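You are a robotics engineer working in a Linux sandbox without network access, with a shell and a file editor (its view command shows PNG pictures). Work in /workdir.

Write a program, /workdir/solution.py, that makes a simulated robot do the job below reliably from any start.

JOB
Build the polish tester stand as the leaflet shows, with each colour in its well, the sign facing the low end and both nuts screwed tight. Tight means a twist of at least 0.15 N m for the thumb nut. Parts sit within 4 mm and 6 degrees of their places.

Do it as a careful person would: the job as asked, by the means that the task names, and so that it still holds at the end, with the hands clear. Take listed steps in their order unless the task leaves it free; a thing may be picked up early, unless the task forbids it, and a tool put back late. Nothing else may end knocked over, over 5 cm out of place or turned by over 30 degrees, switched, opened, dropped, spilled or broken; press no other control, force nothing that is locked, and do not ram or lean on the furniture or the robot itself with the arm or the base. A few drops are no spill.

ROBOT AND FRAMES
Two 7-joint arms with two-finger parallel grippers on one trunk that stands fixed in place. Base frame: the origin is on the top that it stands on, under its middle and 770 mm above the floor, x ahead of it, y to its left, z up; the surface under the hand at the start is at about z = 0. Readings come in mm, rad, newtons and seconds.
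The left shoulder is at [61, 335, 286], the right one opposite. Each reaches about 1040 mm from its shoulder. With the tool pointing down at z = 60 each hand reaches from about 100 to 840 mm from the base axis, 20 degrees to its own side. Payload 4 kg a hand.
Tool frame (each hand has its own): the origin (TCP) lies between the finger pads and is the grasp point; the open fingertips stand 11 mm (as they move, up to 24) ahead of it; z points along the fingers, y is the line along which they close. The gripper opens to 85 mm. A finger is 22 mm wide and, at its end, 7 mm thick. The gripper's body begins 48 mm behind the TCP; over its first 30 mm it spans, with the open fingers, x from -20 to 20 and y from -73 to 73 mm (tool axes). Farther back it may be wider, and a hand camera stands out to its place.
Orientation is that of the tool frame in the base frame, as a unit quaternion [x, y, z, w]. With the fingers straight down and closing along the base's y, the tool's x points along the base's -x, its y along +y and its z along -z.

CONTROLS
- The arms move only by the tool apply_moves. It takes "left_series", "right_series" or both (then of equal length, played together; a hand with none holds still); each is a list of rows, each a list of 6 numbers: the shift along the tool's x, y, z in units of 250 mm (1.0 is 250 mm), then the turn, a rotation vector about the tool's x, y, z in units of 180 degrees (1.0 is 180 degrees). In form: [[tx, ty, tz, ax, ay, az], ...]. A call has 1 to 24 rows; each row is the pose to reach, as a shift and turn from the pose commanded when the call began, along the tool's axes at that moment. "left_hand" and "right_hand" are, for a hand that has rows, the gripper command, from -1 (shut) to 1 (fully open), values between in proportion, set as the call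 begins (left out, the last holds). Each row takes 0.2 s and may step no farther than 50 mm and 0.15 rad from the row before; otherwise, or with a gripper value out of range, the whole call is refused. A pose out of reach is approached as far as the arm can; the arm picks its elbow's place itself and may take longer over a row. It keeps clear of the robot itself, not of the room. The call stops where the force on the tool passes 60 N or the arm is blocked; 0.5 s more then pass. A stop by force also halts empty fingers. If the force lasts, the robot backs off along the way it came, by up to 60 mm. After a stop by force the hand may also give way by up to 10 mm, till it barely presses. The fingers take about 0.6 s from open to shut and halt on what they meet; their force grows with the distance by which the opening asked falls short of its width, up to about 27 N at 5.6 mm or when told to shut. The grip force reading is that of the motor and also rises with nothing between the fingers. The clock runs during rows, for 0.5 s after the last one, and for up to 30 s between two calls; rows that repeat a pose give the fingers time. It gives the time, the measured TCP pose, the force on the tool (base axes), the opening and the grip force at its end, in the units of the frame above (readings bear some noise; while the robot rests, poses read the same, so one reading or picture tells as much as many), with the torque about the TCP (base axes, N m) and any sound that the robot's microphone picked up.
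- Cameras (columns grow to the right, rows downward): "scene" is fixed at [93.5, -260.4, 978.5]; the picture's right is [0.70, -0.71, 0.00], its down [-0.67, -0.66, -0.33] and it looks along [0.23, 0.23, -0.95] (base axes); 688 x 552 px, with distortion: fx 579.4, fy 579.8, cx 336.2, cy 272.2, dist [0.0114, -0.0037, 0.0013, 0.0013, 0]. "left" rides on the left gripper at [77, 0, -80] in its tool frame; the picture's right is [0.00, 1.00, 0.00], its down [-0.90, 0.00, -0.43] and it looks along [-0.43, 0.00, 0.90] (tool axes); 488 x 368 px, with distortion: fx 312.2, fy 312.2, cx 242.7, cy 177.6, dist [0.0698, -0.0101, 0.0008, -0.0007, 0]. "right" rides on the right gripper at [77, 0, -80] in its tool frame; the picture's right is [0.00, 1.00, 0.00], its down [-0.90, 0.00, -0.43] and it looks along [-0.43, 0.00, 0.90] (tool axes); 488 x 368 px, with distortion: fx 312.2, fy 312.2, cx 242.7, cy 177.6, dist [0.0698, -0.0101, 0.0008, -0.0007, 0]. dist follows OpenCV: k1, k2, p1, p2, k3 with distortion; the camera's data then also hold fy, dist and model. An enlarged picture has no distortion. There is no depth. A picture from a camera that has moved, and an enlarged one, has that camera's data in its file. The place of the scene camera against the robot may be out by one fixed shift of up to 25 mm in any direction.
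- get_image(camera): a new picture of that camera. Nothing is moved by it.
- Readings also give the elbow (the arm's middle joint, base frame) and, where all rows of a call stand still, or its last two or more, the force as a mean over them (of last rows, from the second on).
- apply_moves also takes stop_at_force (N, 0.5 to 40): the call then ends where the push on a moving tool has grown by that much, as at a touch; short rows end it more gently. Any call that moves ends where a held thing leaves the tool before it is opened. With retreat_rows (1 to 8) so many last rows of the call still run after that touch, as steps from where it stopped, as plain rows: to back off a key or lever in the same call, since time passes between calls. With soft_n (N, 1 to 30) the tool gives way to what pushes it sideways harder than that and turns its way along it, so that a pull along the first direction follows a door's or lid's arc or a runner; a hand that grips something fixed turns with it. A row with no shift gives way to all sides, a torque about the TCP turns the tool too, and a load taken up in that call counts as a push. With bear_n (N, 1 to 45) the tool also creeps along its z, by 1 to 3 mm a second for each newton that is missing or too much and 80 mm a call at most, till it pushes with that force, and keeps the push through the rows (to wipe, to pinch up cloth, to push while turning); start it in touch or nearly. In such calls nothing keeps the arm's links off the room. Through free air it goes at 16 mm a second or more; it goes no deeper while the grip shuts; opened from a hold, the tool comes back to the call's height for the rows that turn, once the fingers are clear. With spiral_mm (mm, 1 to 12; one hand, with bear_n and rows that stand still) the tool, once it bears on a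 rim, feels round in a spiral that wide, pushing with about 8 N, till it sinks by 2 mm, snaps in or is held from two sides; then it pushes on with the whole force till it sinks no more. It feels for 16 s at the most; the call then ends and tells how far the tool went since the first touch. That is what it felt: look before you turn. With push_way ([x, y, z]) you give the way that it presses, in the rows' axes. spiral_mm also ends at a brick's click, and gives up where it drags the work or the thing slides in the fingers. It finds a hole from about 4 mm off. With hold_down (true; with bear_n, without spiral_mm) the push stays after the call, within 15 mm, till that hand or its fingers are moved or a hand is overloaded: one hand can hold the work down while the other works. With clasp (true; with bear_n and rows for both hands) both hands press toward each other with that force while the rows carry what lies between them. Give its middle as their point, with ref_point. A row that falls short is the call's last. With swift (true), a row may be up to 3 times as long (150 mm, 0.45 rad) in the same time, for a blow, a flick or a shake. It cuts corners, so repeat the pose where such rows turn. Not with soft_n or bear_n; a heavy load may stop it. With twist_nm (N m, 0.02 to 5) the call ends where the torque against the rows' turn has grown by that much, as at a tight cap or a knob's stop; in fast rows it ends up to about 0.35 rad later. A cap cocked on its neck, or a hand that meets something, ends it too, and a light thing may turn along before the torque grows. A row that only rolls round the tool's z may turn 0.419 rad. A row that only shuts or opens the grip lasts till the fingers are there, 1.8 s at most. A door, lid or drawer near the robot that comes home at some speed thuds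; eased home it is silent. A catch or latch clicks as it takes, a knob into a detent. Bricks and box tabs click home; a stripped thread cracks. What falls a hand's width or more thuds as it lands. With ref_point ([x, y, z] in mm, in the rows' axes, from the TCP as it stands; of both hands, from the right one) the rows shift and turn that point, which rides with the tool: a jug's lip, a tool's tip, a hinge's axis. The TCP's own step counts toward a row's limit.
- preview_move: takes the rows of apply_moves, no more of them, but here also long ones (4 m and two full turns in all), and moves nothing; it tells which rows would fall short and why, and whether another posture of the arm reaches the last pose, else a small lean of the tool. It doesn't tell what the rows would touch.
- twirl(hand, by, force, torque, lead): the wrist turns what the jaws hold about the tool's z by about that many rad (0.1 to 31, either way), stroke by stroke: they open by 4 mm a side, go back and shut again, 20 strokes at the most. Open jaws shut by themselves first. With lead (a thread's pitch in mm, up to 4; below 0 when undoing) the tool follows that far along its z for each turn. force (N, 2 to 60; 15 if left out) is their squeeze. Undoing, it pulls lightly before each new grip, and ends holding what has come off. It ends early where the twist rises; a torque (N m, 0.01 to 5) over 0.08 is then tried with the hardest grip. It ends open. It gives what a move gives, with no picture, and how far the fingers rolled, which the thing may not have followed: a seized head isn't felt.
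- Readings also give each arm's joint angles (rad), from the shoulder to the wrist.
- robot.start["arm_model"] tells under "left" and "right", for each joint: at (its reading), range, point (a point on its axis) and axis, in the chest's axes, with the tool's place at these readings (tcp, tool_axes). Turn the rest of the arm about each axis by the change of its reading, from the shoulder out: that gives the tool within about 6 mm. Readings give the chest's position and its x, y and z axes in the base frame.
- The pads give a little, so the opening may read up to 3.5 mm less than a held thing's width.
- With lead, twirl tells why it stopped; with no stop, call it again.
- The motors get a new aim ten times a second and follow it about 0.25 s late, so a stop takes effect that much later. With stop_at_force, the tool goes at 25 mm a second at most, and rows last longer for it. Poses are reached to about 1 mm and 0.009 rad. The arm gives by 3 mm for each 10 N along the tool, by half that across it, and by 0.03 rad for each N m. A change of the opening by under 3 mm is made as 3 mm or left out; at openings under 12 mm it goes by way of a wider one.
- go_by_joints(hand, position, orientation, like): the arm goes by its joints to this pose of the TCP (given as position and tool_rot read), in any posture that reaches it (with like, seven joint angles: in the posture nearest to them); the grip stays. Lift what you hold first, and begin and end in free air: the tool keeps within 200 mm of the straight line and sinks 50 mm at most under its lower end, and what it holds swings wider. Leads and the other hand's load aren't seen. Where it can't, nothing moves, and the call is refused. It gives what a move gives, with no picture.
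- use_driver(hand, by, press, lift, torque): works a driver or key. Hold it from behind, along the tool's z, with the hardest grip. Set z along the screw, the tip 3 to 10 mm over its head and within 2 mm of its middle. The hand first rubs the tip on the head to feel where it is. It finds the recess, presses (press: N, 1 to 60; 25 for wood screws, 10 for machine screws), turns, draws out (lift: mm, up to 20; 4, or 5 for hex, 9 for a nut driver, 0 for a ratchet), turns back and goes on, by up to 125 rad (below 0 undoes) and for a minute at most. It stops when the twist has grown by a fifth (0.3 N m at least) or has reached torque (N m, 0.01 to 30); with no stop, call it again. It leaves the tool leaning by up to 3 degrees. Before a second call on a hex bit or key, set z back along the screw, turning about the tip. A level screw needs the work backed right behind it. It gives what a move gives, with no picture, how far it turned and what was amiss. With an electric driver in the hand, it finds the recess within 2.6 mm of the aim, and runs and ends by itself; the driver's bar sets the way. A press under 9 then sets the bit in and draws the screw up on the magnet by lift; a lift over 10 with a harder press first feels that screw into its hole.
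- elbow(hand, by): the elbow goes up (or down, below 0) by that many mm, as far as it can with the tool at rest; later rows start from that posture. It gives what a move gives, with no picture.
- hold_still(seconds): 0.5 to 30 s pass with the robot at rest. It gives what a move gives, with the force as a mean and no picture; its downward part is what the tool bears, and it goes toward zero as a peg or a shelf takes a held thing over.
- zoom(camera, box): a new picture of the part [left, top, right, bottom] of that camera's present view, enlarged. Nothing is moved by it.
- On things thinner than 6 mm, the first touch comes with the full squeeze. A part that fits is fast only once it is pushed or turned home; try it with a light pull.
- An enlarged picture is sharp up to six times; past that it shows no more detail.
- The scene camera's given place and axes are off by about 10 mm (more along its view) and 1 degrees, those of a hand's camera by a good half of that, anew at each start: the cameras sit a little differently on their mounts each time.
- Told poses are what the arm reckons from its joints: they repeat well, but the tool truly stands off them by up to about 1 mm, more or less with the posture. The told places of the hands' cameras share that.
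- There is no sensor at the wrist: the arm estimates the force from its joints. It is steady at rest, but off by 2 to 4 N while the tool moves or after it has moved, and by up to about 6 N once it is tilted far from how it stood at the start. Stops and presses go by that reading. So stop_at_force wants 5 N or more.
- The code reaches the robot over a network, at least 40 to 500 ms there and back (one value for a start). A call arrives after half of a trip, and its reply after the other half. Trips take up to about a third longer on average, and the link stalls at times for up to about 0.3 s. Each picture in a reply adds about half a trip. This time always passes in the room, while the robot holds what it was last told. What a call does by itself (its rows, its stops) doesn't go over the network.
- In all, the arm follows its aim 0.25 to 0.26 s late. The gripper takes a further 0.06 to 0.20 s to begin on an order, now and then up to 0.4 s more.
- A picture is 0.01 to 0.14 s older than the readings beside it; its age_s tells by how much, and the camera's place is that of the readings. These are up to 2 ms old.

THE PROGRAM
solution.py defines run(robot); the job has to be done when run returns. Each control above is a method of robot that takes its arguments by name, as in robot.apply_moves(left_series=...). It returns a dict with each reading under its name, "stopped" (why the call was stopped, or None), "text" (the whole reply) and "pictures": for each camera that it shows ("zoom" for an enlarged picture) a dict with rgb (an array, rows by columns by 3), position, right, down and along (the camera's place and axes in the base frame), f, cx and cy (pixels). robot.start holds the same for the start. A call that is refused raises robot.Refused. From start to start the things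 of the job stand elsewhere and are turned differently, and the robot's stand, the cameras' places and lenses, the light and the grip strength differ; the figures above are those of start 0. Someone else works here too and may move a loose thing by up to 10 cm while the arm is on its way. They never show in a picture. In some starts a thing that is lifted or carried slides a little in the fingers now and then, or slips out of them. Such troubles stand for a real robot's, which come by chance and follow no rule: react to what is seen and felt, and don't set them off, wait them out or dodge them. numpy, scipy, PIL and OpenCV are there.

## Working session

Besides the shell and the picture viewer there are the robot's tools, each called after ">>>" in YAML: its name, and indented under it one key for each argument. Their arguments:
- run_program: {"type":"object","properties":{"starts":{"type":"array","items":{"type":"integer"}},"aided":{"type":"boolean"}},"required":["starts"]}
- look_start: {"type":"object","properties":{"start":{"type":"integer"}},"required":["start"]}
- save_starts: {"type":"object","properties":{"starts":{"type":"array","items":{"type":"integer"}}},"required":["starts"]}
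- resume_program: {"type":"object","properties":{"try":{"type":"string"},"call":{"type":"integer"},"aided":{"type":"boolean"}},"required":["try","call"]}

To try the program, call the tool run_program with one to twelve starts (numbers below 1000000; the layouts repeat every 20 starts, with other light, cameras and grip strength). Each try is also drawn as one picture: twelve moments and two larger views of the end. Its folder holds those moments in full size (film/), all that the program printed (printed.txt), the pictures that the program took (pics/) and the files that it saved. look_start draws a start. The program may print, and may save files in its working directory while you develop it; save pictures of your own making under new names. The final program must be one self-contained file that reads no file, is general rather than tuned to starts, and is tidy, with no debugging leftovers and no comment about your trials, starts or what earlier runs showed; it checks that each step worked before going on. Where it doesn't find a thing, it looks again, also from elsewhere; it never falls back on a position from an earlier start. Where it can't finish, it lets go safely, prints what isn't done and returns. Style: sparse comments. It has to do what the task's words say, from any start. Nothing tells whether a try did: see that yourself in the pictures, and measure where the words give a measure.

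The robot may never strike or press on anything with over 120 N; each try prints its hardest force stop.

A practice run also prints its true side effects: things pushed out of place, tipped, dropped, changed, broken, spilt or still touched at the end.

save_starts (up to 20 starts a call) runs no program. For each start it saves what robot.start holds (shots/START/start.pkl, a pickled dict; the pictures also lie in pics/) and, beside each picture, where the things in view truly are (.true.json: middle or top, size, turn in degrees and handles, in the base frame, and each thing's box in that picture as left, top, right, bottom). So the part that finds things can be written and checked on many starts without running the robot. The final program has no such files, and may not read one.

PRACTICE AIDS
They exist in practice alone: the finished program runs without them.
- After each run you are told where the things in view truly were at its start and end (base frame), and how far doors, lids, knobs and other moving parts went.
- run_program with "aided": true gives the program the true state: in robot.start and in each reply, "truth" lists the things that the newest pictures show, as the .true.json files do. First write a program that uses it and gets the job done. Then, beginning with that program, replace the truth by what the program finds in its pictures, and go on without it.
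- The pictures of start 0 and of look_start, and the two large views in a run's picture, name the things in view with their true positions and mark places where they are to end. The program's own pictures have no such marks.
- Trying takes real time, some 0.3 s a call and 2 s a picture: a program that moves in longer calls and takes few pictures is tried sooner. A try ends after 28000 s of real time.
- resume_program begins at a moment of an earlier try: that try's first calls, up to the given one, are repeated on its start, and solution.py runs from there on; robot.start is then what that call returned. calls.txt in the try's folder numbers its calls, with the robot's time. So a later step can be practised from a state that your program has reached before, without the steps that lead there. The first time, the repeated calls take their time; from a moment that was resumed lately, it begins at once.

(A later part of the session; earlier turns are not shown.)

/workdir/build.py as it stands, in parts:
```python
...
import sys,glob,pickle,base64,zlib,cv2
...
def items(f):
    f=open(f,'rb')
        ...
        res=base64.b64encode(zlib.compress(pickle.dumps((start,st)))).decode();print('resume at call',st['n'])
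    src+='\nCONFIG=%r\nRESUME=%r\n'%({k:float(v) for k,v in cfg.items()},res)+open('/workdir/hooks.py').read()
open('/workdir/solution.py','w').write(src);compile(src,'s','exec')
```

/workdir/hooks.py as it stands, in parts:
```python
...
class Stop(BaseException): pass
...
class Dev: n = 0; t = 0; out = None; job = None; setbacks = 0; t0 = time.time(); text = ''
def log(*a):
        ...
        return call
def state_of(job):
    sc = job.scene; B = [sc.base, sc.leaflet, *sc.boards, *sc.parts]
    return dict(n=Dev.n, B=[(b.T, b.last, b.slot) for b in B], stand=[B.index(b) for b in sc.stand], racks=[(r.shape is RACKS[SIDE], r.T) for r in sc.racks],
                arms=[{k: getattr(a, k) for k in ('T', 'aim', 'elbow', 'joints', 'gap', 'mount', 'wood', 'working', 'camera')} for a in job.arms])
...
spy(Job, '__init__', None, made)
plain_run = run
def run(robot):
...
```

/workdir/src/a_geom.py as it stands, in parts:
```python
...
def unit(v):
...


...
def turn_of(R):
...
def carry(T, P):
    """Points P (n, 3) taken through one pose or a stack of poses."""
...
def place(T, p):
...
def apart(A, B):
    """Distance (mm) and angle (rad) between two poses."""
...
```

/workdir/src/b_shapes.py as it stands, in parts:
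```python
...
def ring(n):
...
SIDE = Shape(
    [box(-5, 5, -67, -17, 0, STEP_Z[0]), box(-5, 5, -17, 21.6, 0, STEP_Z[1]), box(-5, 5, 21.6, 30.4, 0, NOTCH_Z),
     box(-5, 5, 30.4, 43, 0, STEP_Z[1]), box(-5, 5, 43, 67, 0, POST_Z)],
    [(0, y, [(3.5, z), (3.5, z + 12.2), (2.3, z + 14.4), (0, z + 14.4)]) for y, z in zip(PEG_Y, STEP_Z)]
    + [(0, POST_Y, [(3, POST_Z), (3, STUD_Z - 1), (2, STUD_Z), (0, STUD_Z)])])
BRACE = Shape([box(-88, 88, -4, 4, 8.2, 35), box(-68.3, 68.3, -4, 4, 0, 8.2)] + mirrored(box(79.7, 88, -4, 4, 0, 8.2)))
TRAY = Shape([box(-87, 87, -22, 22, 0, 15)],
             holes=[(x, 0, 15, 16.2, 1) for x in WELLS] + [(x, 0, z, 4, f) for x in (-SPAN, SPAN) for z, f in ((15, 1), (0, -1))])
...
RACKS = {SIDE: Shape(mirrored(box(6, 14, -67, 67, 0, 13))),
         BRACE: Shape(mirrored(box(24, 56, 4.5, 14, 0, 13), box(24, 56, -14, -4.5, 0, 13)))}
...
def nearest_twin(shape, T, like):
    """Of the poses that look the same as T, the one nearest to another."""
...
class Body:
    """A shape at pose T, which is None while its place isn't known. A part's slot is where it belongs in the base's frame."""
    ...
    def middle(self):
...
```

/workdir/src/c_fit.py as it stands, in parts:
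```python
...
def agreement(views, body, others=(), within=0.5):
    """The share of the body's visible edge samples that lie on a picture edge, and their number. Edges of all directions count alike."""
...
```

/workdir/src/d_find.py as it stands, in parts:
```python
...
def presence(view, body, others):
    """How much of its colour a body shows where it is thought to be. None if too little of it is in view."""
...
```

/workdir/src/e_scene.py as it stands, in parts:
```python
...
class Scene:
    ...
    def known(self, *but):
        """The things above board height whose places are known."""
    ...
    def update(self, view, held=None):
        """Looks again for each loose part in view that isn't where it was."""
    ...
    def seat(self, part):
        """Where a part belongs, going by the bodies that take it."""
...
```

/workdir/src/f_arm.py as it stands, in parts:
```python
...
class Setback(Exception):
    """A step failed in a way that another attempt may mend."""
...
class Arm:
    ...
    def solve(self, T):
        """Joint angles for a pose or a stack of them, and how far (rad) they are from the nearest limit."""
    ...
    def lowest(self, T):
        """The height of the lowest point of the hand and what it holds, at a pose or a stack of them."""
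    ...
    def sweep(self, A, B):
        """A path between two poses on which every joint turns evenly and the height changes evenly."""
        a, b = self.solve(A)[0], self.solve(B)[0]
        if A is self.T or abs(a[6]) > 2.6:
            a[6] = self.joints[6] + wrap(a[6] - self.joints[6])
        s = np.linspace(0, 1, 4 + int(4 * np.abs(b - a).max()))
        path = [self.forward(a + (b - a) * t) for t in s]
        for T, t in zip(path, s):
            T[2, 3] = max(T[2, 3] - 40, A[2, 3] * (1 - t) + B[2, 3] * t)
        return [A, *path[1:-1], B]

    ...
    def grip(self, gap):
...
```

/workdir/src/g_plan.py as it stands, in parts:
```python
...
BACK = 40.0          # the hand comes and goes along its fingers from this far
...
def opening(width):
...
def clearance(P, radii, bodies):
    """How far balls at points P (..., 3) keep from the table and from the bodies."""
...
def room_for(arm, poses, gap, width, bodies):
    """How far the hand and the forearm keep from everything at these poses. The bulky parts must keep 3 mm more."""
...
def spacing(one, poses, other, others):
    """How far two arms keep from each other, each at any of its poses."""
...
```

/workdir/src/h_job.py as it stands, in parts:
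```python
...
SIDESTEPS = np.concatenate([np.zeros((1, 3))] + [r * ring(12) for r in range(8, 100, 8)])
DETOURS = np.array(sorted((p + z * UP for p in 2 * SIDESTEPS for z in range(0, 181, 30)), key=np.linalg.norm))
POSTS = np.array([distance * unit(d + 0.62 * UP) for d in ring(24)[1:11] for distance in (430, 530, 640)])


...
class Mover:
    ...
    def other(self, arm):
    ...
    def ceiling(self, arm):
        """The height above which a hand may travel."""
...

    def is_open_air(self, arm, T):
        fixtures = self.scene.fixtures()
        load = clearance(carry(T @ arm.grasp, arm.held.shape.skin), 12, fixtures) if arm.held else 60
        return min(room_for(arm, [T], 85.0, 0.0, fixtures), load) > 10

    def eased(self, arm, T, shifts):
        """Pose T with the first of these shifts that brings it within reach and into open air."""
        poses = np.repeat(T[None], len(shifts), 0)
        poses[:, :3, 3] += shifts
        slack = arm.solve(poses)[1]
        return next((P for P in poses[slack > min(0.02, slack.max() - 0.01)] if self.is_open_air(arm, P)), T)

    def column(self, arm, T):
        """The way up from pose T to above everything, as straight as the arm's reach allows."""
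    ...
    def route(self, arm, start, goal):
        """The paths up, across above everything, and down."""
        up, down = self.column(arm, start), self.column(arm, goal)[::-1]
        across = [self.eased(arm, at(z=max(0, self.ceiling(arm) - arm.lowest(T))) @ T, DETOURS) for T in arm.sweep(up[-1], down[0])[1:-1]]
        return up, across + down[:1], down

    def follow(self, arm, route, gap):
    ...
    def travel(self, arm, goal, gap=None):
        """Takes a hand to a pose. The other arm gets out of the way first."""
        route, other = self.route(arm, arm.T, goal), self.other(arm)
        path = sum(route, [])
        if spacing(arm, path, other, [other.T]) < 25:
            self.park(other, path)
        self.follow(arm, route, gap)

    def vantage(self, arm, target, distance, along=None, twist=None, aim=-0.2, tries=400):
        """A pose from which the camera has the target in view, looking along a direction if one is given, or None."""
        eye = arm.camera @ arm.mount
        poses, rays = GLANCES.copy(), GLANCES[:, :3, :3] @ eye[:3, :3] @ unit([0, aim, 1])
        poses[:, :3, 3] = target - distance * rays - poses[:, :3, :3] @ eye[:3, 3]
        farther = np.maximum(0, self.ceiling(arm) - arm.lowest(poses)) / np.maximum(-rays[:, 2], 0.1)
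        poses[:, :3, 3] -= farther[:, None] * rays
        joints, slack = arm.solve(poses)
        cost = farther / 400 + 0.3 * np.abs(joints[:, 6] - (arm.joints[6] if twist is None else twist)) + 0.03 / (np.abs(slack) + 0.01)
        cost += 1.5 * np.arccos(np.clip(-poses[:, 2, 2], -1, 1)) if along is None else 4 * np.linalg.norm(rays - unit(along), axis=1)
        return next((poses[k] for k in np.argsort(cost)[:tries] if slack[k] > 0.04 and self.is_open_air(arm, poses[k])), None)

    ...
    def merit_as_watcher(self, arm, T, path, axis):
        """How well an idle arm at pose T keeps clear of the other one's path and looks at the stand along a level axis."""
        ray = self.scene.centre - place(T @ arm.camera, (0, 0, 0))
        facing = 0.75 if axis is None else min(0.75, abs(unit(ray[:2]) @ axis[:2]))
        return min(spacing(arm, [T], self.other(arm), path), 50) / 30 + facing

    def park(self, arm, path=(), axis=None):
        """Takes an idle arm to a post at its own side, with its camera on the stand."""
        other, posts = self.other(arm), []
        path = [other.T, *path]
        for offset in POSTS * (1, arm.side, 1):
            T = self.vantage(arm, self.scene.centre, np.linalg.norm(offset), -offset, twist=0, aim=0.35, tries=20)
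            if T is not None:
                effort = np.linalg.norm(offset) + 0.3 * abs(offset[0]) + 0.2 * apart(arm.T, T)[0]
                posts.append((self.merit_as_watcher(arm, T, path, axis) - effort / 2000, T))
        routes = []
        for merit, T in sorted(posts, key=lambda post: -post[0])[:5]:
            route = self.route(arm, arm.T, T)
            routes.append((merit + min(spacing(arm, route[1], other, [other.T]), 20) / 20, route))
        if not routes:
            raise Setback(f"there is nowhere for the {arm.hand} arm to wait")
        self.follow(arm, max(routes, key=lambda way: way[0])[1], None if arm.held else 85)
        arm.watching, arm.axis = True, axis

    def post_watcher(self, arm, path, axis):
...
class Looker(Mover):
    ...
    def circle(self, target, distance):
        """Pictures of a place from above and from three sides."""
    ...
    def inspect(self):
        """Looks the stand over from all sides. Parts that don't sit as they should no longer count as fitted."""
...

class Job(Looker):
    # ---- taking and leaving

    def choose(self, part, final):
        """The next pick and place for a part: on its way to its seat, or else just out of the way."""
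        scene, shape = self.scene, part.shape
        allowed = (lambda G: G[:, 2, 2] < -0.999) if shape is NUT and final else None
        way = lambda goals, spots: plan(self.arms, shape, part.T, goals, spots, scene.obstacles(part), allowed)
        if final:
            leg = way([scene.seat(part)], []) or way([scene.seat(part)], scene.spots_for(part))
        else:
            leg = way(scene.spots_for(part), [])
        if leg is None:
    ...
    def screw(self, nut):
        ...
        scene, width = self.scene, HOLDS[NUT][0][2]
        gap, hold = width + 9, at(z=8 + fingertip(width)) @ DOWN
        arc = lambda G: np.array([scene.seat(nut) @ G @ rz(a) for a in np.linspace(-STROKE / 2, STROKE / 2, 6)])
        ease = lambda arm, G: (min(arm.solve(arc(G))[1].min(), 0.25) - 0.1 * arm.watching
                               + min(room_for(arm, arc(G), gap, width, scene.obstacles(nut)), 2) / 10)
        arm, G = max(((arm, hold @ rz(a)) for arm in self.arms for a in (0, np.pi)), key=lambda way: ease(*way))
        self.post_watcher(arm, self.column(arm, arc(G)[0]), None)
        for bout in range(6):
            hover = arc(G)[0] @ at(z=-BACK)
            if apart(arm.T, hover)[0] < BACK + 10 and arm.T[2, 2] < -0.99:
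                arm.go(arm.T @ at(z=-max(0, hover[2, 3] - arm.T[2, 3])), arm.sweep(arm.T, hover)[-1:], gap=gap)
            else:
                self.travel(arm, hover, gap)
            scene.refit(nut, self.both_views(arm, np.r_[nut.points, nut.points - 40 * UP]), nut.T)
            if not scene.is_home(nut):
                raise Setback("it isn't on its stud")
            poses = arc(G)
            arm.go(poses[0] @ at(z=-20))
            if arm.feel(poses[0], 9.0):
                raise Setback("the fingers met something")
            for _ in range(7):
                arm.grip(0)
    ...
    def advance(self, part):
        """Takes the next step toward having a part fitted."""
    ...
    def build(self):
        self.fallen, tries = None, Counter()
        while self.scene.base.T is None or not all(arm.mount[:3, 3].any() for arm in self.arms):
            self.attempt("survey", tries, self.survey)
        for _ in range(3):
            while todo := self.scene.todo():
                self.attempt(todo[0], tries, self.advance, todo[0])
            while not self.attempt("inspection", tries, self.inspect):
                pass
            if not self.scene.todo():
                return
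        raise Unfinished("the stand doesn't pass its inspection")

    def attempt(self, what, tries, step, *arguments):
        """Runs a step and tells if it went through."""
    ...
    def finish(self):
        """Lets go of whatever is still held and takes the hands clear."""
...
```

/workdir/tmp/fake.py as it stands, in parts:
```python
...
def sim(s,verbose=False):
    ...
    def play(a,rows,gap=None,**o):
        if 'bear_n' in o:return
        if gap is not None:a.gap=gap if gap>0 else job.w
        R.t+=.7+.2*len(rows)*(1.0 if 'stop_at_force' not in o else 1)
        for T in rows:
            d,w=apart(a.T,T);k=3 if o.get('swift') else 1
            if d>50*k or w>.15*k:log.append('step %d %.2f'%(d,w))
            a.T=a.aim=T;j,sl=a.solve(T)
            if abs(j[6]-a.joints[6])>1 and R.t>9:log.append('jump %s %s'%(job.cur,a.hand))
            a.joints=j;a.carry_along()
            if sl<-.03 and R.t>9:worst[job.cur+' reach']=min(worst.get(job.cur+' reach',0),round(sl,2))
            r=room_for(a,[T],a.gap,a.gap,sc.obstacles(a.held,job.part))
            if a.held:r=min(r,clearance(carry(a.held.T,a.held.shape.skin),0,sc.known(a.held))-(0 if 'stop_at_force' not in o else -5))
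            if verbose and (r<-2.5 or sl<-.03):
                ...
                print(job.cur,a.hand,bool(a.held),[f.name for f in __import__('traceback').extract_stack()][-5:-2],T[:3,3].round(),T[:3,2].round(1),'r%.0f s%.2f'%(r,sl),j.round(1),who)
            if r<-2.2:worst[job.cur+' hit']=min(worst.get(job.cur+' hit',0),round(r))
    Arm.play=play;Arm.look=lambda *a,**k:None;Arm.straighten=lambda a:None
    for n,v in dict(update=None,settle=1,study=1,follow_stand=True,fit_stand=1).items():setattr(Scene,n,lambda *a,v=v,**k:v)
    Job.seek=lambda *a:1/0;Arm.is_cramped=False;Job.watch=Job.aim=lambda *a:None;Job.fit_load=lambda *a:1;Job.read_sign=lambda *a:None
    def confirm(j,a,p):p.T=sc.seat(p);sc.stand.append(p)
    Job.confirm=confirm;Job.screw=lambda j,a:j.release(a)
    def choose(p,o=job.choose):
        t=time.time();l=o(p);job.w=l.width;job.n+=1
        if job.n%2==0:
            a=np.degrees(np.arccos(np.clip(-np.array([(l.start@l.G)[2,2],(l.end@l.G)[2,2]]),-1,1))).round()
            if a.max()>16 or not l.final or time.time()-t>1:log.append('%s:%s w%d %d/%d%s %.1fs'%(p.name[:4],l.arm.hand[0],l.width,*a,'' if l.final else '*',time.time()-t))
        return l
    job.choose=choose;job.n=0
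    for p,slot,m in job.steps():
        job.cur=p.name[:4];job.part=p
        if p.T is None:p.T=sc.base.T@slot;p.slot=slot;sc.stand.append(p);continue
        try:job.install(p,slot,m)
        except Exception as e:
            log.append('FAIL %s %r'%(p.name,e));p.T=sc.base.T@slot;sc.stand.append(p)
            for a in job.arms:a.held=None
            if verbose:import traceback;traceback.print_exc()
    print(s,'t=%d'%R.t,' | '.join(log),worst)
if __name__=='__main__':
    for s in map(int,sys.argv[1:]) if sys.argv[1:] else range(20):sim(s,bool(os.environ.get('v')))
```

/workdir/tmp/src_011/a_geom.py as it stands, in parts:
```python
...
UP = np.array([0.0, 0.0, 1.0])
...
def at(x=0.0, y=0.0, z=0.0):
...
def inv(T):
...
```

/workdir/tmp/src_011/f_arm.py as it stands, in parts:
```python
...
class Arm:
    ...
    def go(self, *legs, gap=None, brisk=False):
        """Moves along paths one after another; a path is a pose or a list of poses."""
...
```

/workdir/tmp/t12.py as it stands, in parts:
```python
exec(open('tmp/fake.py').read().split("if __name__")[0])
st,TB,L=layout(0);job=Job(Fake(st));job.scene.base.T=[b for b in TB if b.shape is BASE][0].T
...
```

```bash
cd /workdir && python3 - <<'E'
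import re
p='src/h_job.py';s=open(p).read()
s=s.replace('''class Job(Looker):
    # ---- taking and leaving
''','''class Job(Looker):
    fallen = None

    # ---- taking and leaving
''')
s=s.replace('''        self.fallen, tries = None, Counter()
        while self.scene.base.T is None or not all(arm.mount[:3, 3].any() for arm in self.arms):
            self.attempt("survey", tries, self.survey)
''','''        tries = Counter()
        while not self.attempt("survey", tries, self.survey):
            pass
''')
open(p,'w').write(s)

p='hooks.py';s=open(p).read()
a=s.index("def state_of(job)");b=s.index("plain_run = run")
new='''def bodies_of(sc): return [sc.base, sc.leaflet, *sc.boards, *sc.parts]
def state_of(job):
    sc = job.scene; B = bodies_of(sc)
    return dict(n=Dev.n, B=[(b.T, b.last) for b in B], stand=[B.index(b) for b in sc.stand], racks=[(r.shape is RACKS[SIDE], r.T) for r in sc.racks],
                arms=[{k: getattr(a, k) for k in ('T', 'aim', 'elbow', 'joints', 'gap', 'mount', 'wood', 'watching', 'axis', 'camera', 'force', 'torque')} for a in job.arms])
def restore(job, st):
    sc = job.scene; B = bodies_of(sc); Dev.n = st['n']
    for b, v in zip(B, st['B']): b.T, b.last = v[:2]
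    sc.stand = [B[k] for k in st['stand']]; sc.racks = [Body(RACKS[SIDE if k else BRACE], T) for k, T in st['racks']]
    for a, v in zip(job.arms, st['arms']): a.__dict__.update(v)
def six(T): return '(%.1f %.1f %.1f | %.1f %.1f %.1f)' % (*T[:3, 3], *np.degrees(turn_of(T)))
def spy(cls, name, before=None, after=None):
    f = getattr(cls, name)
    def g(*a, **k):
        c = before(*a, **k) if before else None
        r = f(*a, **k)
        if after: after(c, r, *a, **k)
        return r
    setattr(cls, name, g)
def r2(v): return v if v is None else '%.2f' % v
def off_seat(p): return six(inv(nearest_twin(p.shape, Dev.job.scene.seat(p), p.T)) @ p.T) if p.T is not None else None
def advancing(j, p):
    if p is not getattr(Dev, 'part', None): log('=====', p.name)
    Dev.part = p
spy(Job, 'advance', advancing)
def checkpoint(c, r, j, *a):
    if Dev.out:
        with open('states.pkl', 'ab') as f: pickle.dump(state_of(j), f)
    log('checkpoint', len(j.scene.stand) - 1)
    if len(j.scene.stand) - 1 >= CONFIG.get('steps', 99): raise Stop('steps')
spy(Job, 'confirm', None, checkpoint); spy(Looker, 'survey', None, checkpoint)
spy(Looker, 'calibrate', None, lambda c, r, j, w, cl: log('calibrate', r, *[six(a.mount) for a in j.arms], six(j.scene.base.T), r2(agreement(cl, j.scene.base)[0])))
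spy(Scene, 'find_all', None, lambda c, r, s, v: log('found', *['%s %s' % (b.name[:4], None if b.T is None else '%s/%.1f' % (b.middle.round().astype(int), b.T[2, 2])) for b in [s.leaflet, *s.boards, *s.parts]]))
spy(Job, 'choose', None, lambda c, l, j, p, f: log('plan', p.name, l.arm.hand, 'w%d' % l.width, six(l.G), 'tilts', np.degrees(np.arccos(np.clip(-np.array([(l.start @ l.G)[2, 2], (l.end @ l.G)[2, 2]]), -1, 1))).round(), l.final, r2(l.price)))
spy(Scene, 'study', lambda s, p, v: p.T, lambda c, r, s, p, v: log('study', r2(r), six(inv(c) @ p.T), p.middle, r2(p.T[2, 2])))
spy(Job, 'fit_load', lambda j, a, v: a.grasp, lambda c, r, j, a, v: log('load', r2(r), six(a.leg.G @ a.grasp)))
spy(Scene, 'fit_stand', lambda s, *a: s.base.T, lambda c, r, s, *a: log('stand', r2(r), six(inv(c) @ s.base.T), *['%s%s' % (b.name[0], (inv(s.base.T @ b.slot) @ b.T)[:2, 3]) for b in s.stand[1:] if b.shape in (SIDE, TRAY)]))
def felt(c, r, a, T, *k):
    p = a.held
    log('feel', r, 'to go %.1f' % apart(a.T, T)[0], 'F', a.force - c, off_seat(p) if p and a.leg.final else '', 'q3 %.2f' % a.joints[2])
spy(Arm, 'feel', lambda a, *k: a.force, felt)
spy(Arm, 'wiggle', lambda a, f: (a.T, Dev.n), lambda c, r, a, f: log('wiggle', r, Dev.n - c[1], (a.T[:3, 3] - c[0][:3, 3]) @ Dev.job.scene.base.T[:3, :3], a.force))
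def refitted(c, r, s, p, v, f):
    if not any(a.held is p for a in Dev.job.arms): log('refit', p.name, r2(r), off_seat(p), [r2(agreement([w], p, s.known(p, s.leaflet))[0]) for w in v], [r2(presence(w, p, s.known(p, s.leaflet))) for w in v])
spy(Scene, 'refit', None, refitted)
spy(Scene, 'verify', None, lambda c, r, s, p, v: r or log('VERIFY FAILED', p.name))
spy(Scene, 'rediscover', lambda *a: time.process_time(), lambda c, r, s, p, *a: log('rediscover', p.name, None if p.T is None else (p.middle, six(p.T)), '%.0f s' % (time.process_time() - c)))
spy(Mover, 'park', None, lambda c, r, j, a, *k: log('park', a.hand, a.T[:3, 3], k[1:] and k[1]))
spy(Looker, 'inspect', lambda j: log('===== inspect'))
def played(c, r, a, rows, gap=None, **k):
    if 'twist_nm' in k: log('stroke', r, 'torque %.2f -> %.2f' % (c[0][2], a.torque[2]), 'rolled %.2f' % turn_of(inv(c[1]) @ a.T)[2], a.force, 'gap %.1f' % a.gap)
    if k.get('stop_at_force') == 12: log('lead-in', r, a.force)
spy(Arm, 'play', lambda a, *k, **kk: (a.torque, a.T), played)
spy(Scene, 'line_up', lambda s, v: v.T, lambda c, r, s, v: log('line_up', (place(v.T @ inv(c), s.base.middle) - s.base.middle) @ v.T[:3, :3], [r2(agreement([v], b, s.known())[0]) for b in s.stand[:4]]))
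spy(Job, 'aim', None, lambda c, r, j, a: log('   part vs seat', off_seat(a.held)))
spy(Arm, 'grip', None, lambda c, r, a, g: log('grip %.0f -> %.1f' % (g, a.gap)))
spy(Body, 'forget', lambda b: log('forget', b.name))
spy(Scene, 'locate', None, lambda c, r, s, b, *a: b.last is not None and log('locate', b.name, None if b.T is None else (b.middle, r2(b.T[2, 2]))))
def setback(j):
    Dev.setbacks += 1; log('SETBACK', traceback.format_exc().strip().split('\\n')[-1])
    if Dev.setbacks >= CONFIG.get('setbacks', 99): raise Stop('setbacks')
spy(Mover, 'withdraw', setback)
def made(c, r, j, robot):
    Dev.job = j; Dev.dropped = set(); Dev.rng = np.random.default_rng(int(abs(robot.start['left_position'][0]) * 10))
    if Dev.state: restore(j, Dev.state); j.survey = lambda: None
spy(Mover, '__init__', None, made)
plain_follow = Mover.follow
def dropping(j, arm, route, gap):
    p = arm.held
    if p and p not in Dev.dropped:
        Dev.dropped.add(p)
        if Dev.rng.random() < CONFIG.get('drop', 0):
            path = [T for leg in route for T in leg]; k = Dev.rng.integers(1, len(path)) if Dev.rng.random() < 0.6 else 1
            arm.go(path[:k + 1]); log('DROP', p.name, p.middle)
            arm.held = None; arm.grip(opening(arm.leg.width) + 15); arm.go(path[k:]); arm.held = p; arm.grip(0)
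    plain_follow(j, arm, route, gap)
Mover.follow = dropping
'''
s=s[:a]+new+s[b:]
open('hooks.py','w').write(s)

p='tmp/fake.py';s=open(p).read()
a=s.index("    Arm.play=play");b=s.index("if __name__")
new='''    Arm.play=play;Arm.look=lambda *a,**k:None;Arm.straighten=lambda a:None
    for n,v in dict(update=None,settle=1,study=1,follow_stand=True,fit_stand=1,refit=1,line_up=None).items():setattr(Scene,n,lambda *a,v=v,**k:v)
    Job.seek=lambda *a:1/0;Arm.is_cramped=False;Job.aim=Job.both_views=lambda *a:None;Job.fit_load=lambda *a:1;Job.read_sign=lambda *a:None
    def verify(s,p,v):
        p.T=sc.seat(p)
        if p not in sc.stand:sc.stand.append(p)
        return True
    Scene.verify=verify;Arm.tighten=lambda *a:True;Job.inspect=lambda j:j.circle(sc.base.middle+60*UP,440)
    def choose(p,f,o=job.choose):
        t=time.time();l=o(p,f);job.w=l.width;job.n+=1
        if job.n%2==0:
            a=np.degrees(np.arccos(np.clip(-np.array([(l.start@l.G)[2,2],(l.end@l.G)[2,2]]),-1,1))).round()
            if a.max()>16 or not l.final or time.time()-t>1:log.append('%s:%s w%d %d/%d%s %.1fs'%(p.name[:4],l.arm.hand[0],l.width,*a,'' if l.final else '*',time.time()-t))
        return l
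    job.choose=choose;job.n=0;job.parks=0
    def park(*a,o=job.park):job.parks+=1;o(*a)
    job.park=park
    t0=time.time()
    for p in sc.order:
        job.cur=p.name[:4];job.part=p
        if p.T is None:p.T=sc.base.T@p.slot;sc.stand.append(p);continue
        try:
            for _ in range(9):
                if p not in sc.stand:job.advance(p)
            assert p in sc.stand
        except Exception as e:
            log.append('FAIL %s %r'%(p.name,e));p.T=sc.base.T@p.slot;sc.stand.append(p)
            for a in job.arms:a.held=None
            if verbose:import traceback;traceback.print_exc()
    job.cur='insp';job.inspect();job.finish()
    print(s,'t=%d cpu=%d parks=%d'%(R.t,time.time()-t0,job.parks),' | '.join(log),worst)
'''
s=s[:a]+new+s[b:]
s=s.replace("""            if r<-2.2:""","""            o2=job.other(a);sp=spacing(a,[T],o2,[o2.T])
            if sp<0 and R.t>9:worst[job.cur+' arms']=min(worst.get(job.cur+' arms',0),round(sp))
            if r<-2.2:""").replace("""    Arm.play=play;""","""        if 'twist_nm' in o:return 'twist'
    Arm.play=play;""")
open(p,'w').write(s)
E
python3 build.py dev && cat dev.py | head -40 && time python3 tmp/fake.py 0 1
```

```text
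import glob,pickle,sys,time,json,os
for _f in sorted(glob.glob('/workdir/src/*.py')):exec(compile(open(_f).read(),_f,'exec'))
np.set_printoptions(precision=2,suppress=True,linewidth=170)
NOM=pose([77,0,-80],Rotation.from_matrix(np.array([[0,1,0],[-.9028,0,-.43],[-.43,0,.9028]]).T).as_matrix())
SHAPES={'base':BASE,'side':SIDE,'brace':BRACE,'tray':TRAY,'sign':SIGN,'polish tester':BOTTLE,'nut':NUT}
def truth_bodies(truth):
    L={(t['name'],tuple(t['centre'])):t for l in truth if l for t in l};out=[]
    for t in L.values():
        for k,S in SHAPES.items():
            if k in t['name'] and 'board' not in t['name']:
                if any(b.name==t['name'] and np.linalg.norm(b.middle-t['centre'])<20 for b in out):continue
                tilt=t['tilt'];T=at(*t['centre'])@rz(rad(t['yaw']))
                if tilt:
                    T=T@rx(rad(-tilt if S is SIGN or (S is BOTTLE and t['yaw']<0 and t['centre'][0]>400) or (S is BOTTLE and t['yaw']>0 and t['centre'][0]<400) else tilt))
                b=Body(S,T@at(*-S.middle));b.name=t['name'];b.tilt=tilt;out.append(b)
    return out
def survey_data():
    D={}
    for f in sorted(glob.glob('/workdir/runs/00[67]_start*/data.pkl')):
        s=int(f.split('start')[1].split('/')[0])
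        if s not in(21,33):D[s]=pickle.load(open(f,'rb'))
    return D
def mkview(p,mount=np.eye(4)):
    p=dict(p)
    if p.get('dist') is not None:
        K=np.array([[p['f'],0,p['cx']],[0,p.get('fy',p['f']),p['cy']],[0,0,1]]);p['rgb']=cv2.undistort(p['rgb'],K,np.array(p['dist'],float))
    v=View(p,mount,[Body(finger_shape(85),camera_pose(p)@inv(NOM))]);v.hand=p['hand'];return v
def draw(view,bodies,k=2,col=(0,255,255)):
    im=cv2.resize(view.rgb,None,fx=k,fy=k,interpolation=cv2.INTER_CUBIC)[...,::-1].copy()
    for b in bodies:
        X,n=view.edges_of(b,bodies)
        for u in view.project(carry(b.T,X)):cv2.circle(im,tuple(((u+.5)*k*16-8).astype(int)),12,col,-1,cv2.LINE_AA,4)
    return im
def grid(ims,nc,f='/workdir/tmp/a.png'):
    h=max(i.shape[0] for i in ims);w=max(i.shape[1] for i in ims);M=np.zeros((h*-(-len(ims)//nc),w*nc,3),np.uint8)
    for k,i in enumerate(ims):M[k//nc*h:k//nc*h+i.shape[0],k%nc*w:k%nc*w+i.shape[1]]=i
    cv2.imwrite(f,M)
def face_residuals(items,sym=(0,),reach=1.2,free=(10,2)):
    """items: (views, body). joint LS for face offsets with each body's pose free."""
    keys={};rows=[]
0 t=565 cpu=23 parks=19 blue:l w18 0/0* 1.6s | blue:l w18 45/45 0.2s | step 0 0.38 | step 0 0.38 | step 0 0.38 | step 0 0.38 | step 0 0.38 | step 0 0.38 | step 0 0.38 | step 0 0.38 | step 0 0.38 | nut:l w25 45/45* 2.4s | nut:l w25 30/60* 0.6s | step 0 0.38 | step 0 0.38 | step 0 0.38 | step 0 0.38 | step 0 0.38 | step 0 0.38 | step 0 0.38 | step 0 0.38 | step 0 0.38 {'brac arms': -75, 'red  hit': -2, 'oran hit': -2, 'yell hit': -2, 'gree hit': -2, 'blue arms': -3, 'blue hit': -2, 'purp hit': -2, 'nut arms': -30}
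1 t=509 cpu=16 parks=17 nut:l w25 15/15* 0.9s | step 0 0.38 | step 0 0.38 | step 0 0.38 | step 0 0.38 | step 0 0.38 | step 0 0.38 | step 0 0.38 | step 0 0.38 | step 0 0.38 | nut:r w25 15/15* 0.9s | step 0 0.38 | step 0 0.38 | step 0 0.38 | step 0 0.38 | step 0 0.38 | step 0 0.38 | step 0 0.38 | step 0 0.38 | step 0 0.38 {'red  hit': -2, 'oran hit': -2, 'yell hit': -2, 'gree hit': -2, 'blue hit': -2, 'purp hit': -2}
real	0m40.703s
user	0m37.483s
sys	0m0.592s
```

```bash
cd /workdir && sed -i "s/if d>50\*k or w>.15\*k:log/if (d>50*k or w>.15*k) and not (d<.01 and w<.419):log/; s/if r<-2.2:worst/if r<-2.6:worst/" tmp/fake.py && sed -i "s/            if sp<0 and R.t>9:worst/            if verbose and sp<-10:print('ARMS',job.cur,a.hand,round(sp),[f.name for f in __import__('traceback').extract_stack()][-7:-2],T[:3,3].round(),o2.T[:3,3].round())\n            if sp<0 and R.t>9:worst/" tmp/fake.py && export OMP_NUM_THREADS=1 OPENBLAS_NUM_THREADS=1 && (python3 tmp/fake.py 0 1 2 3 4 5 6 7 8 9 > tmp/f1.txt 2>&1 & python3 tmp/fake.py 10 11 12 13 14 15 16 17 18 19 > tmp/f2.txt 2>&1; wait; cat tmp/f1.txt tmp/f2.txt)
```

```text
0 t=565 cpu=23 parks=19 blue:l w18 0/0* 1.7s | blue:l w18 45/45 0.1s | nut:l w25 45/45* 2.8s | nut:l w25 30/60* 0.8s {'brac arms': -75, 'blue arms': -3, 'nut arms': -30}
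1 t=509 cpu=15 parks=17 nut:l w25 15/15* 0.8s | nut:r w25 15/15* 0.8s {}
2 t=456 cpu=11 parks=15  {'nut arms': -15}
3 t=531 cpu=21 parks=12 oran:r w18 30/30* 1.8s | oran:r w18 45/45 0.2s | nut:r w25 15/15* 0.9s | nut:r w25 15/15* 0.8s {'nut arms': -59}
4 t=539 cpu=19 parks=9 oran:l w18 15/15* 1.6s | oran:r w18 45/45 0.2s | nut:r w25 15/15* 1.0s | nut:r w25 15/15* 0.9s {'brac arms': -13, 'oran arms': -25}
5 t=502 cpu=15 parks=13 oran:r w18 21/30 0.1s | gree:l w18 0/0* 1.6s | gree:l w18 60/30 0.1s {'side arms': -20, 'nut arms': -12}
6 t=565 cpu=19 parks=22 sign:r w80 8/8* 1.1s | sign:l w80 38/60 0.0s | nut:l w25 15/15* 0.9s | nut:r w25 15/15* 0.7s {}
7 t=476 cpu=12 parks=20 jump nut left | jump nut left {'oran arms': -69, 'nut reach': np.float64(-0.2), 'nut arms': -20}
8 t=452 cpu=13 parks=21  {}
9 t=506 cpu=16 parks=27 nut:l w25 15/15* 0.7s | jump nut left | nut:l w25 30/30* 0.9s | jump nut left {'side hit': -16, 'oran hit': -14, 'blue arms': -3, 'nut reach': np.float64(-0.21)}
10 t=450 cpu=12 parks=15 jump nut left | jump nut left {'oran hit': -5, 'nut reach': np.float64(-0.18)}
11 t=506 cpu=16 parks=13 nut:r w25 15/15* 1.1s | nut:r w25 15/15* 0.8s {'side hit': -35, 'oran hit': -27, 'oran arms': -21, 'blue arms': -114, 'nut hit': -19}
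12 t=444 cpu=9 parks=9  {}
13 t=494 cpu=19 parks=10 nut:r w25 45/45* 2.0s | nut:r w25 45/45* 1.7s {}
14 t=507 cpu=14 parks=15 nut:l w25 15/15* 0.7s | jump nut left | nut:r w25 15/15* 0.9s {'nut arms': -1, 'nut reach': np.float64(-0.16)}
15 t=537 cpu=17 parks=19 nut:l w25 30/30* 1.2s | nut:r w25 15/15* 0.7s {'nut arms': -81}
16 t=457 cpu=10 parks=12 red :l w18 11/60 0.2s {}
17 t=552 cpu=21 parks=16 oran:l w18 0/0* 1.6s | oran:l w18 45/45 0.1s | nut:l w25 45/45* 2.9s | nut:l w25 30/60* 0.7s {'nut arms': -75}
18 t=545 cpu=20 parks=13 gree:r w18 0/0* 1.6s | gree:r w18 45/45 0.1s | nut:r w25 15/15* 0.8s | nut:r w25 15/15* 1.0s {'side hit': -8, 'nut arms': -117}
19 t=542 cpu=29 parks=16 purp:r w31 0/0* 4.3s | purp:r w18 45/45* 2.6s | jump nut left | nut:r w25 15/15* 0.8s {'nut hit': -6, 'nut reach': np.float64(-0.19)}
```

```bash
cd /workdir && export OMP_NUM_THREADS=1 OPENBLAS_NUM_THREADS=1 && (v=1 python3 tmp/fake.py 0 7 9 > tmp/f1.txt 2>&1 & v=1 python3 tmp/fake.py 11 18 > tmp/f2.txt 2>&1; wait; cat tmp/f1.txt tmp/f2.txt | awk '{k=$1 $2 $3 $5 $6 $7 $8; if (k!=p) print; p=k}' | cut -c1-220)
```

```text
side right False ['behold', 'travel', 'follow'] [ 440. -320.  308.] [ 0.  0. -1.] r60 s-0.19 [ 0.   0.2  0.   1.7 -0.   1.3 -3.1] []
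side right False ['behold', 'travel', 'follow'] [ 432. -309.  309.] [ 0.  0. -1.] r60 s-0.05 [ 0.1  0.2  0.   1.7 -0.   1.3 -3. ] []
ARMS brac left -15 ['take', 'post_watcher', 'park', 'park', 'follow'] [188. 227. 308.] [325. 258. 265.]
ARMS nut right -11 ['take', 'travel', 'park', 'park', 'follow'] [ 189. -219.  300.] [ 341. -182.  276.]
0 t=565 cpu=23 parks=19 blue:l w18 0/0* 1.5s | blue:l w18 45/45 0.1s | nut:l w25 45/45* 2.4s | nut:l w25 30/60* 0.6s {'brac arms': -75, 'blue arms': -3, 'nut arms': -30}
side right False ['behold', 'travel', 'follow'] [ 479. -256.  285.] [-0.  0. -1.] r60 s-0.05 [ 0.2  0.3  0.   1.6  0.   1.3 -3. ] []
ARMS oran right -32 ['take', 'post_watcher', 'park', 'park', 'follow'] [158. -50. 308.] [ 252. -211.  284.]
nut left False ['sim', 'advance', 'screw'] [236.  71. 243.] [ 0. -0. -1.] r9 s-0.05 [-1.   0.1 -0.   2.   0.   1.1  3. ] []
ARMS nut left -11 ['sim', 'advance', 'take', 'travel', 'follow'] [ 230. -338.   78.] [ 89. -86. 277.]
ARMS nut left -13 ['<module>', 'sim', 'advance', 'take'] [ 230. -338.   68.] [ 89. -86. 277.]
ARMS nut right -13 ['insert', 'travel', 'park', 'park', 'follow'] [ 89. -86. 277.] [ 230. -338.   68.]
nut left False ['sim', 'advance', 'screw'] [371. 131. 243.] [ 0. -0. -1.] r11 s-0.07 [-0.6  0.2 -0.   1.8  0.   1.1  3. ] []
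7 t=476 cpu=11 parks=20 jump nut left | jump nut left {'oran arms': -69, 'nut reach': np.float64(-0.2), 'nut arms': -20}
side right False ['behold', 'travel', 'follow'] [ 422. -623.  340.] [ 0.  0. -1.] r-16 s0.46 [-0.7  0.4 -0.   1.3  0.   1.5  2.5] [['CLUTTER']]
side right False ['behold', 'travel', 'follow'] [ 412. -596.  340.] [ 0. -0. -1.] r-4 s0.46 [-0.6  0.3 -0.   1.4  0.   1.5  2.5] [['CLUTTER']]
oran left False ['behold', 'travel', 'follow'] [114.  -2. 277.] [ 0.1 -0.1 -1. ] r-14 s0.51 [-1.5 -0.  -0.   2.   0.1  1.   1.6] [['MAST']]
nut left False ['sim', 'advance', 'screw'] [146. -50. 243.] [ 0. -0. -1.] r9 s-0.08 [-1.3  0.3 -0.   1.8  0.   1.1  3. ] []
nut left False ['sim', 'advance', 'screw'] [293. -29. 243.] [ 0. -0. -1.] r10 s-0.05 [-1.   0.3 -0.   1.7  0.   1.1  3. ] []
9 t=506 cpu=16 parks=27 nut:l w25 15/15* 0.8s | jump nut left | nut:l w25 30/30* 0.9s | jump nut left {'side hit': -16, 'oran hit': -14, 'blue arms': -3, 'nut reach': np.float64(-0.21)}
side right False ['behold', 'travel', 'follow'] [ 430. -618.  244.] [ 0.  0. -1.] r-35 s0.44 [-0.7  0.4 -0.   1.5  0.   1.2  2.5] [['CLUTTER']]
side right False ['behold', 'travel', 'follow'] [ 425. -592.  255.] [ 0.  0. -1.] r-9 s0.43 [-0.6  0.4 -0.   1.6  0.   1.2  2.5] [['CLUTTER']]
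oran left False ['behold', 'travel', 'follow'] [ 75.  48. 311.] [ 0.2  0.  -1. ] r-27 s0.37 [-1.7 -0.  -0.   1.9  0.2  1.3  1.5] [['MAST']]
oran left False ['behold', 'travel', 'follow'] [117.  -4. 309.] [ 0.2 -0.  -1. ] r-17 s0.54 [-1.6  0.1 -0.   1.8  0.2  1.3  1.6] [['MAST']]
ARMS oran left -21 ['advance', 'take', 'behold', 'travel', 'follow'] [ 150. -270.  296.] [ 434. -532.  400.]
ARMS blue right -24 ['take', 'post_watcher', 'park', 'park', 'follow'] [ 117. -175.  291.] [ 242. -263.  278.]
nut left False ['park', 'park', 'follow'] [122.  55. 313.] [ 0.2  0.1 -1. ] r-19 s0.49 [-1.6 -0.  -0.   1.9  0.2  1.3  1.7] [['MAST']]
nut left False ['park', 'park', 'follow'] [ 87.  81. 314.] [ 0.3  0.1 -1. ] r-10 s0.34 [-1.8 -0.1 -0.   1.9  0.2  1.4  1.7] [['MAST']]
11 t=506 cpu=16 parks=13 nut:r w25 15/15* 0.9s | nut:r w25 15/15* 0.8s {'side hit': -35, 'oran hit': -27, 'oran arms': -21, 'blue arms': -114, 'nut hit': -19}
side right False ['behold', 'travel', 'follow'] [ 477. -582.  243.] [ 0.  0. -1.] r-8 s0.32 [-0.5  0.5 -0.   1.4  0.   1.2  2.6] [['CLUTTER']]
ARMS nut left -29 ['behold', 'travel', 'park', 'park', 'follow'] [199.  30. 384.] [311. 140.  74.]
18 t=545 cpu=19 parks=13 gree:r w18 0/0* 1.7s | gree:r w18 45/45 0.1s | nut:r w25 15/15* 0.7s | nut:r w25 15/15* 0.9s {'side hit': -8, 'nut arms': -117}
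```

```bash
cd /workdir && python3 - <<'E'
p='src/h_job.py';s=open(p).read()
def rep(a,b):
    global s
    assert s.count(a)==1,a
    s=s.replace(a,b)
rep('''DETOURS = np.array(sorted((p + z * UP for p in 2 * SIDESTEPS for z in range(0, 181, 30)), key=np.linalg.norm))
POSTS = np.array([distance * unit(d + 0.62 * UP) for d in ring(24)[1:11] for distance in (430, 530, 640)])
''','''DETOURS = sorted({(*np.rint(r * d[:2]), z) for d in ring(8) for r in (0, 40, 90, 150, 230) for z in (0, 70, 160)}, key=np.linalg.norm)
POSTS = np.array([far * unit(d + rise * UP) for d in ring(24)[1:11] for far, rise in ((430, 0.62), (530, 0.62), (640, 0.62), (680, 1.0))])
''')
rep('''    def is_open_air(self, arm, T):
        fixtures = self.scene.fixtures()
        load = clearance(carry(T @ arm.grasp, arm.held.shape.skin), 12, fixtures) if arm.held else 60
        return min(room_for(arm, [T], 85.0, 0.0, fixtures), load) > 10
''','''    def leeway(self, arm, poses):
        """How much more than it must a hand, with its load, keeps from the fixtures at these poses."""
        fixtures = self.scene.fixtures()
        load = clearance(carry(np.array(poses) @ arm.grasp, arm.held.shape.skin), 12, fixtures) if arm.held else 60
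        return min(room_for(arm, poses, 85.0, 0.0, fixtures), load) - 10
''')
rep("if self.is_open_air(arm, P)), T)","if self.leeway(arm, [P]) > 0), T)")
rep("and self.is_open_air(arm, poses[k])), None)","and self.leeway(arm, [poses[k]]) > 0), None)")
rep('''        """The paths up, across above everything, and down."""
        up, down = self.column(arm, start), self.column(arm, goal)[::-1]
        across = [self.eased(arm, at(z=max(0, self.ceiling(arm) - arm.lowest(T))) @ T, DETOURS) for T in arm.sweep(up[-1], down[0])[1:-1]]
        return up, across + down[:1], down
''','''        """The paths up, across above everything, and down. The way across bends round fixtures and, if it can, the other arm."""
        up, down, other = self.column(arm, start), self.column(arm, goal)[::-1], self.other(arm)
        direct = np.array(arm.sweep(up[-1], down[0]))
        direct[1:-1, 2, 3] += np.maximum(0, self.ceiling(arm) - arm.lowest(direct[1:-1]))
        bulge = np.minimum(1, 2 * np.sin(np.linspace(0, np.pi, len(direct))))
        margins = lambda P: np.array([self.leeway(arm, P), 400 * arm.solve(P)[1].min() - 8, spacing(arm, P, other, [other.T]) - 25])
        needed, least = np.minimum(0, margins(direct[[0, -1]]) - 3), np.inf
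        for shift in DETOURS:
            path = direct.copy()
            path[:, :3, 3] += np.outer(bulge, shift)
            cost = np.maximum(0, needed - margins(path)) @ (10, 10, 1) + np.linalg.norm(shift) / 20
            if cost < least:
                least, across = cost, list(path[1:])
            if least <= np.linalg.norm(shift) / 20:
                break
        return up, across, down
''')
rep('''        route, other = self.route(arm, arm.T, goal), self.other(arm)
        path = sum(route, [])
        if spacing(arm, path, other, [other.T]) < 25:
            self.park(other, path)
        self.follow(arm, route, gap)
''','''        route, other = self.route(arm, arm.T, goal), self.other(arm)
        path = sum(route, [])
        if spacing(arm, path, other, [other.T]) < 15:
            self.park(other, path)
            route = self.route(arm, arm.T, goal)
        self.follow(arm, route, gap)
''')
rep('''    def park(self, arm, path=(), axis=None):
        """Takes an idle arm to a post at its own side, with its camera on the stand."""
        other, posts = self.other(arm), []
        path = [other.T, *path]
''','''    def park(self, arm, path=(), axis=None, insist=True):
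        """Takes an arm to a post at its own side, with its camera on the stand. The other arm goes first if it bars the way."""
        other, posts = self.other(arm), []
''')
rep("return min(spacing(arm, [T], self.other(arm), path), 50) / 30 + facing","return min(spacing(arm, [T], self.other(arm), [self.other(arm).T, *path]), 50) / 30 + facing")
rep('''        routes = []
        for merit, T in sorted(posts, key=lambda post: -post[0])[:5]:
            route = self.route(arm, arm.T, T)
            routes.append((merit + min(spacing(arm, route[1], other, [other.T]), 20) / 20, route))
        if not routes:
            raise Setback(f"there is nowhere for the {arm.hand} arm to wait")
        self.follow(arm, max(routes, key=lambda way: way[0])[1], None if arm.held else 85)
        arm.watching, arm.axis = True, axis
''','''        if not posts:
            raise Setback(f"there is nowhere for the {arm.hand} arm to wait")
        post = max(posts, key=lambda post: post[0])[1]
        route = self.route(arm, arm.T, post)
        if insist and spacing(arm, route[1], other, [other.T]) < min(0, spacing(arm, route[0], other, [other.T])):
            self.park(other, sum(route, []), insist=False)
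            route = self.route(arm, arm.T, post)
        self.follow(arm, route, None)
        arm.watching, arm.axis = not arm.held, axis
''')
rep('''            hover = arc(G)[0] @ at(z=-BACK)
            if apart(arm.T, hover)[0] < BACK + 10 and arm.T[2, 2] < -0.99:
                arm.go(arm.T @ at(z=-max(0, hover[2, 3] - arm.T[2, 3])), arm.sweep(arm.T, hover)[-1:], gap=gap)
            else:
                self.travel(arm, hover, gap)
''','''            self.travel(arm, arc(G)[0] @ at(z=-BACK), gap)
''')
rep("self.follow(arm, route, None)\n        arm.watching","self.follow(arm, route, None if arm.held or len(route[0]) > 1 else 85)\n        arm.watching")
open(p,'w').write(s)
p='src/f_arm.py';s=open(p).read()
rep("s = np.linspace(0, 1, 4 + int(4 * np.abs(b - a).max()))","s = np.linspace(0, 1, 4 + int(max(4 * np.abs(b - a).max(), apart(A, B)[0] / 45)))")
open(p,'w').write(s)
E
sed -i 's/def park(\*a,o=job.park):job.parks+=1;o(\*a)/def park(*a,o=job.park,**k):job.parks+=1;o(*a,**k)/' tmp/fake.py; sed -i "s/spy(Mover, 'park', None, lambda c, r, j, a, \*k:/spy(Mover, 'park', None, lambda c, r, j, a, *k, **kk:/" hooks.py
export OMP_NUM_THREADS=1 OPENBLAS_NUM_THREADS=1 && (python3 tmp/fake.py 0 1 2 3 4 5 6 7 8 9 > tmp/f1.txt 2>&1 & python3 tmp/fake.py 10 11 12 13 14 15 16 17 18 19 > tmp/f2.txt 2>&1; wait; cat tmp/f1.txt tmp/f2.txt)
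```

```text
0 t=592 cpu=22 parks=18 blue:l w18 0/0* 1.5s | blue:l w18 45/45 0.1s | nut:l w25 45/45* 2.3s | nut:l w25 30/60* 0.6s {}
1 t=545 cpu=15 parks=17 nut:l w25 15/15* 0.8s | nut:r w25 15/15* 0.9s {}
2 t=458 cpu=9 parks=11  {}
3 t=536 cpu=17 parks=13 oran:r w18 30/30* 1.8s | oran:r w18 45/45 0.1s | nut:r w25 15/15* 0.6s | nut:r w25 15/15* 0.8s {}
4 t=594 cpu=18 parks=17 oran:l w18 15/15* 1.5s | oran:r w18 45/45 0.1s | nut:r w25 15/15* 1.0s | nut:r w25 15/15* 0.9s {}
5 t=510 cpu=12 parks=9 oran:r w18 21/30 0.1s | gree:l w18 0/0* 1.6s | gree:l w18 60/30 0.1s {'side arms': -19}
6 t=558 cpu=16 parks=18 sign:r w80 8/8* 1.1s | sign:l w80 38/60 0.0s | nut:l w25 15/15* 0.6s | nut:r w25 15/15* 0.7s {}
7 t=507 cpu=10 parks=18  {}
8 t=457 cpu=9 parks=13  {'yell arms': -5}
9 t=498 cpu=12 parks=15 nut:l w25 15/15* 0.6s | nut:l w25 30/30* 0.9s {'side hit': -16}
10 t=458 cpu=9 parks=11  {}
11 t=515 cpu=13 parks=13 nut:r w25 15/15* 0.8s | nut:r w25 15/15* 0.8s {'side hit': -35}
12 t=440 cpu=8 parks=7  {}
13 t=541 cpu=18 parks=14 nut:r w25 45/45* 2.0s | nut:l w25 45/45* 1.6s {'nut arms': -66}
14 t=527 cpu=13 parks=15 nut:l w25 15/15* 0.8s | nut:r w25 15/15* 0.8s {}
15 t=541 cpu=15 parks=19 nut:l w25 30/30* 1.0s | nut:r w25 15/15* 0.6s {}
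16 t=475 cpu=9 parks=13 red :l w18 11/60 0.2s {}
17 t=585 cpu=19 parks=16 oran:l w18 0/0* 1.6s | oran:l w18 45/45 0.1s | nut:l w25 45/45* 2.0s | nut:l w25 30/60* 0.6s {}
18 t=558 cpu=17 parks=15 gree:r w18 0/0* 1.6s | gree:r w18 45/45 0.1s | nut:r w25 15/15* 0.7s | nut:r w25 15/15* 0.7s {'side hit': -8}
19 t=552 cpu=26 parks=14 purp:r w31 0/0* 3.7s | purp:r w18 45/45* 2.4s | nut:r w25 15/15* 0.7s {}
```

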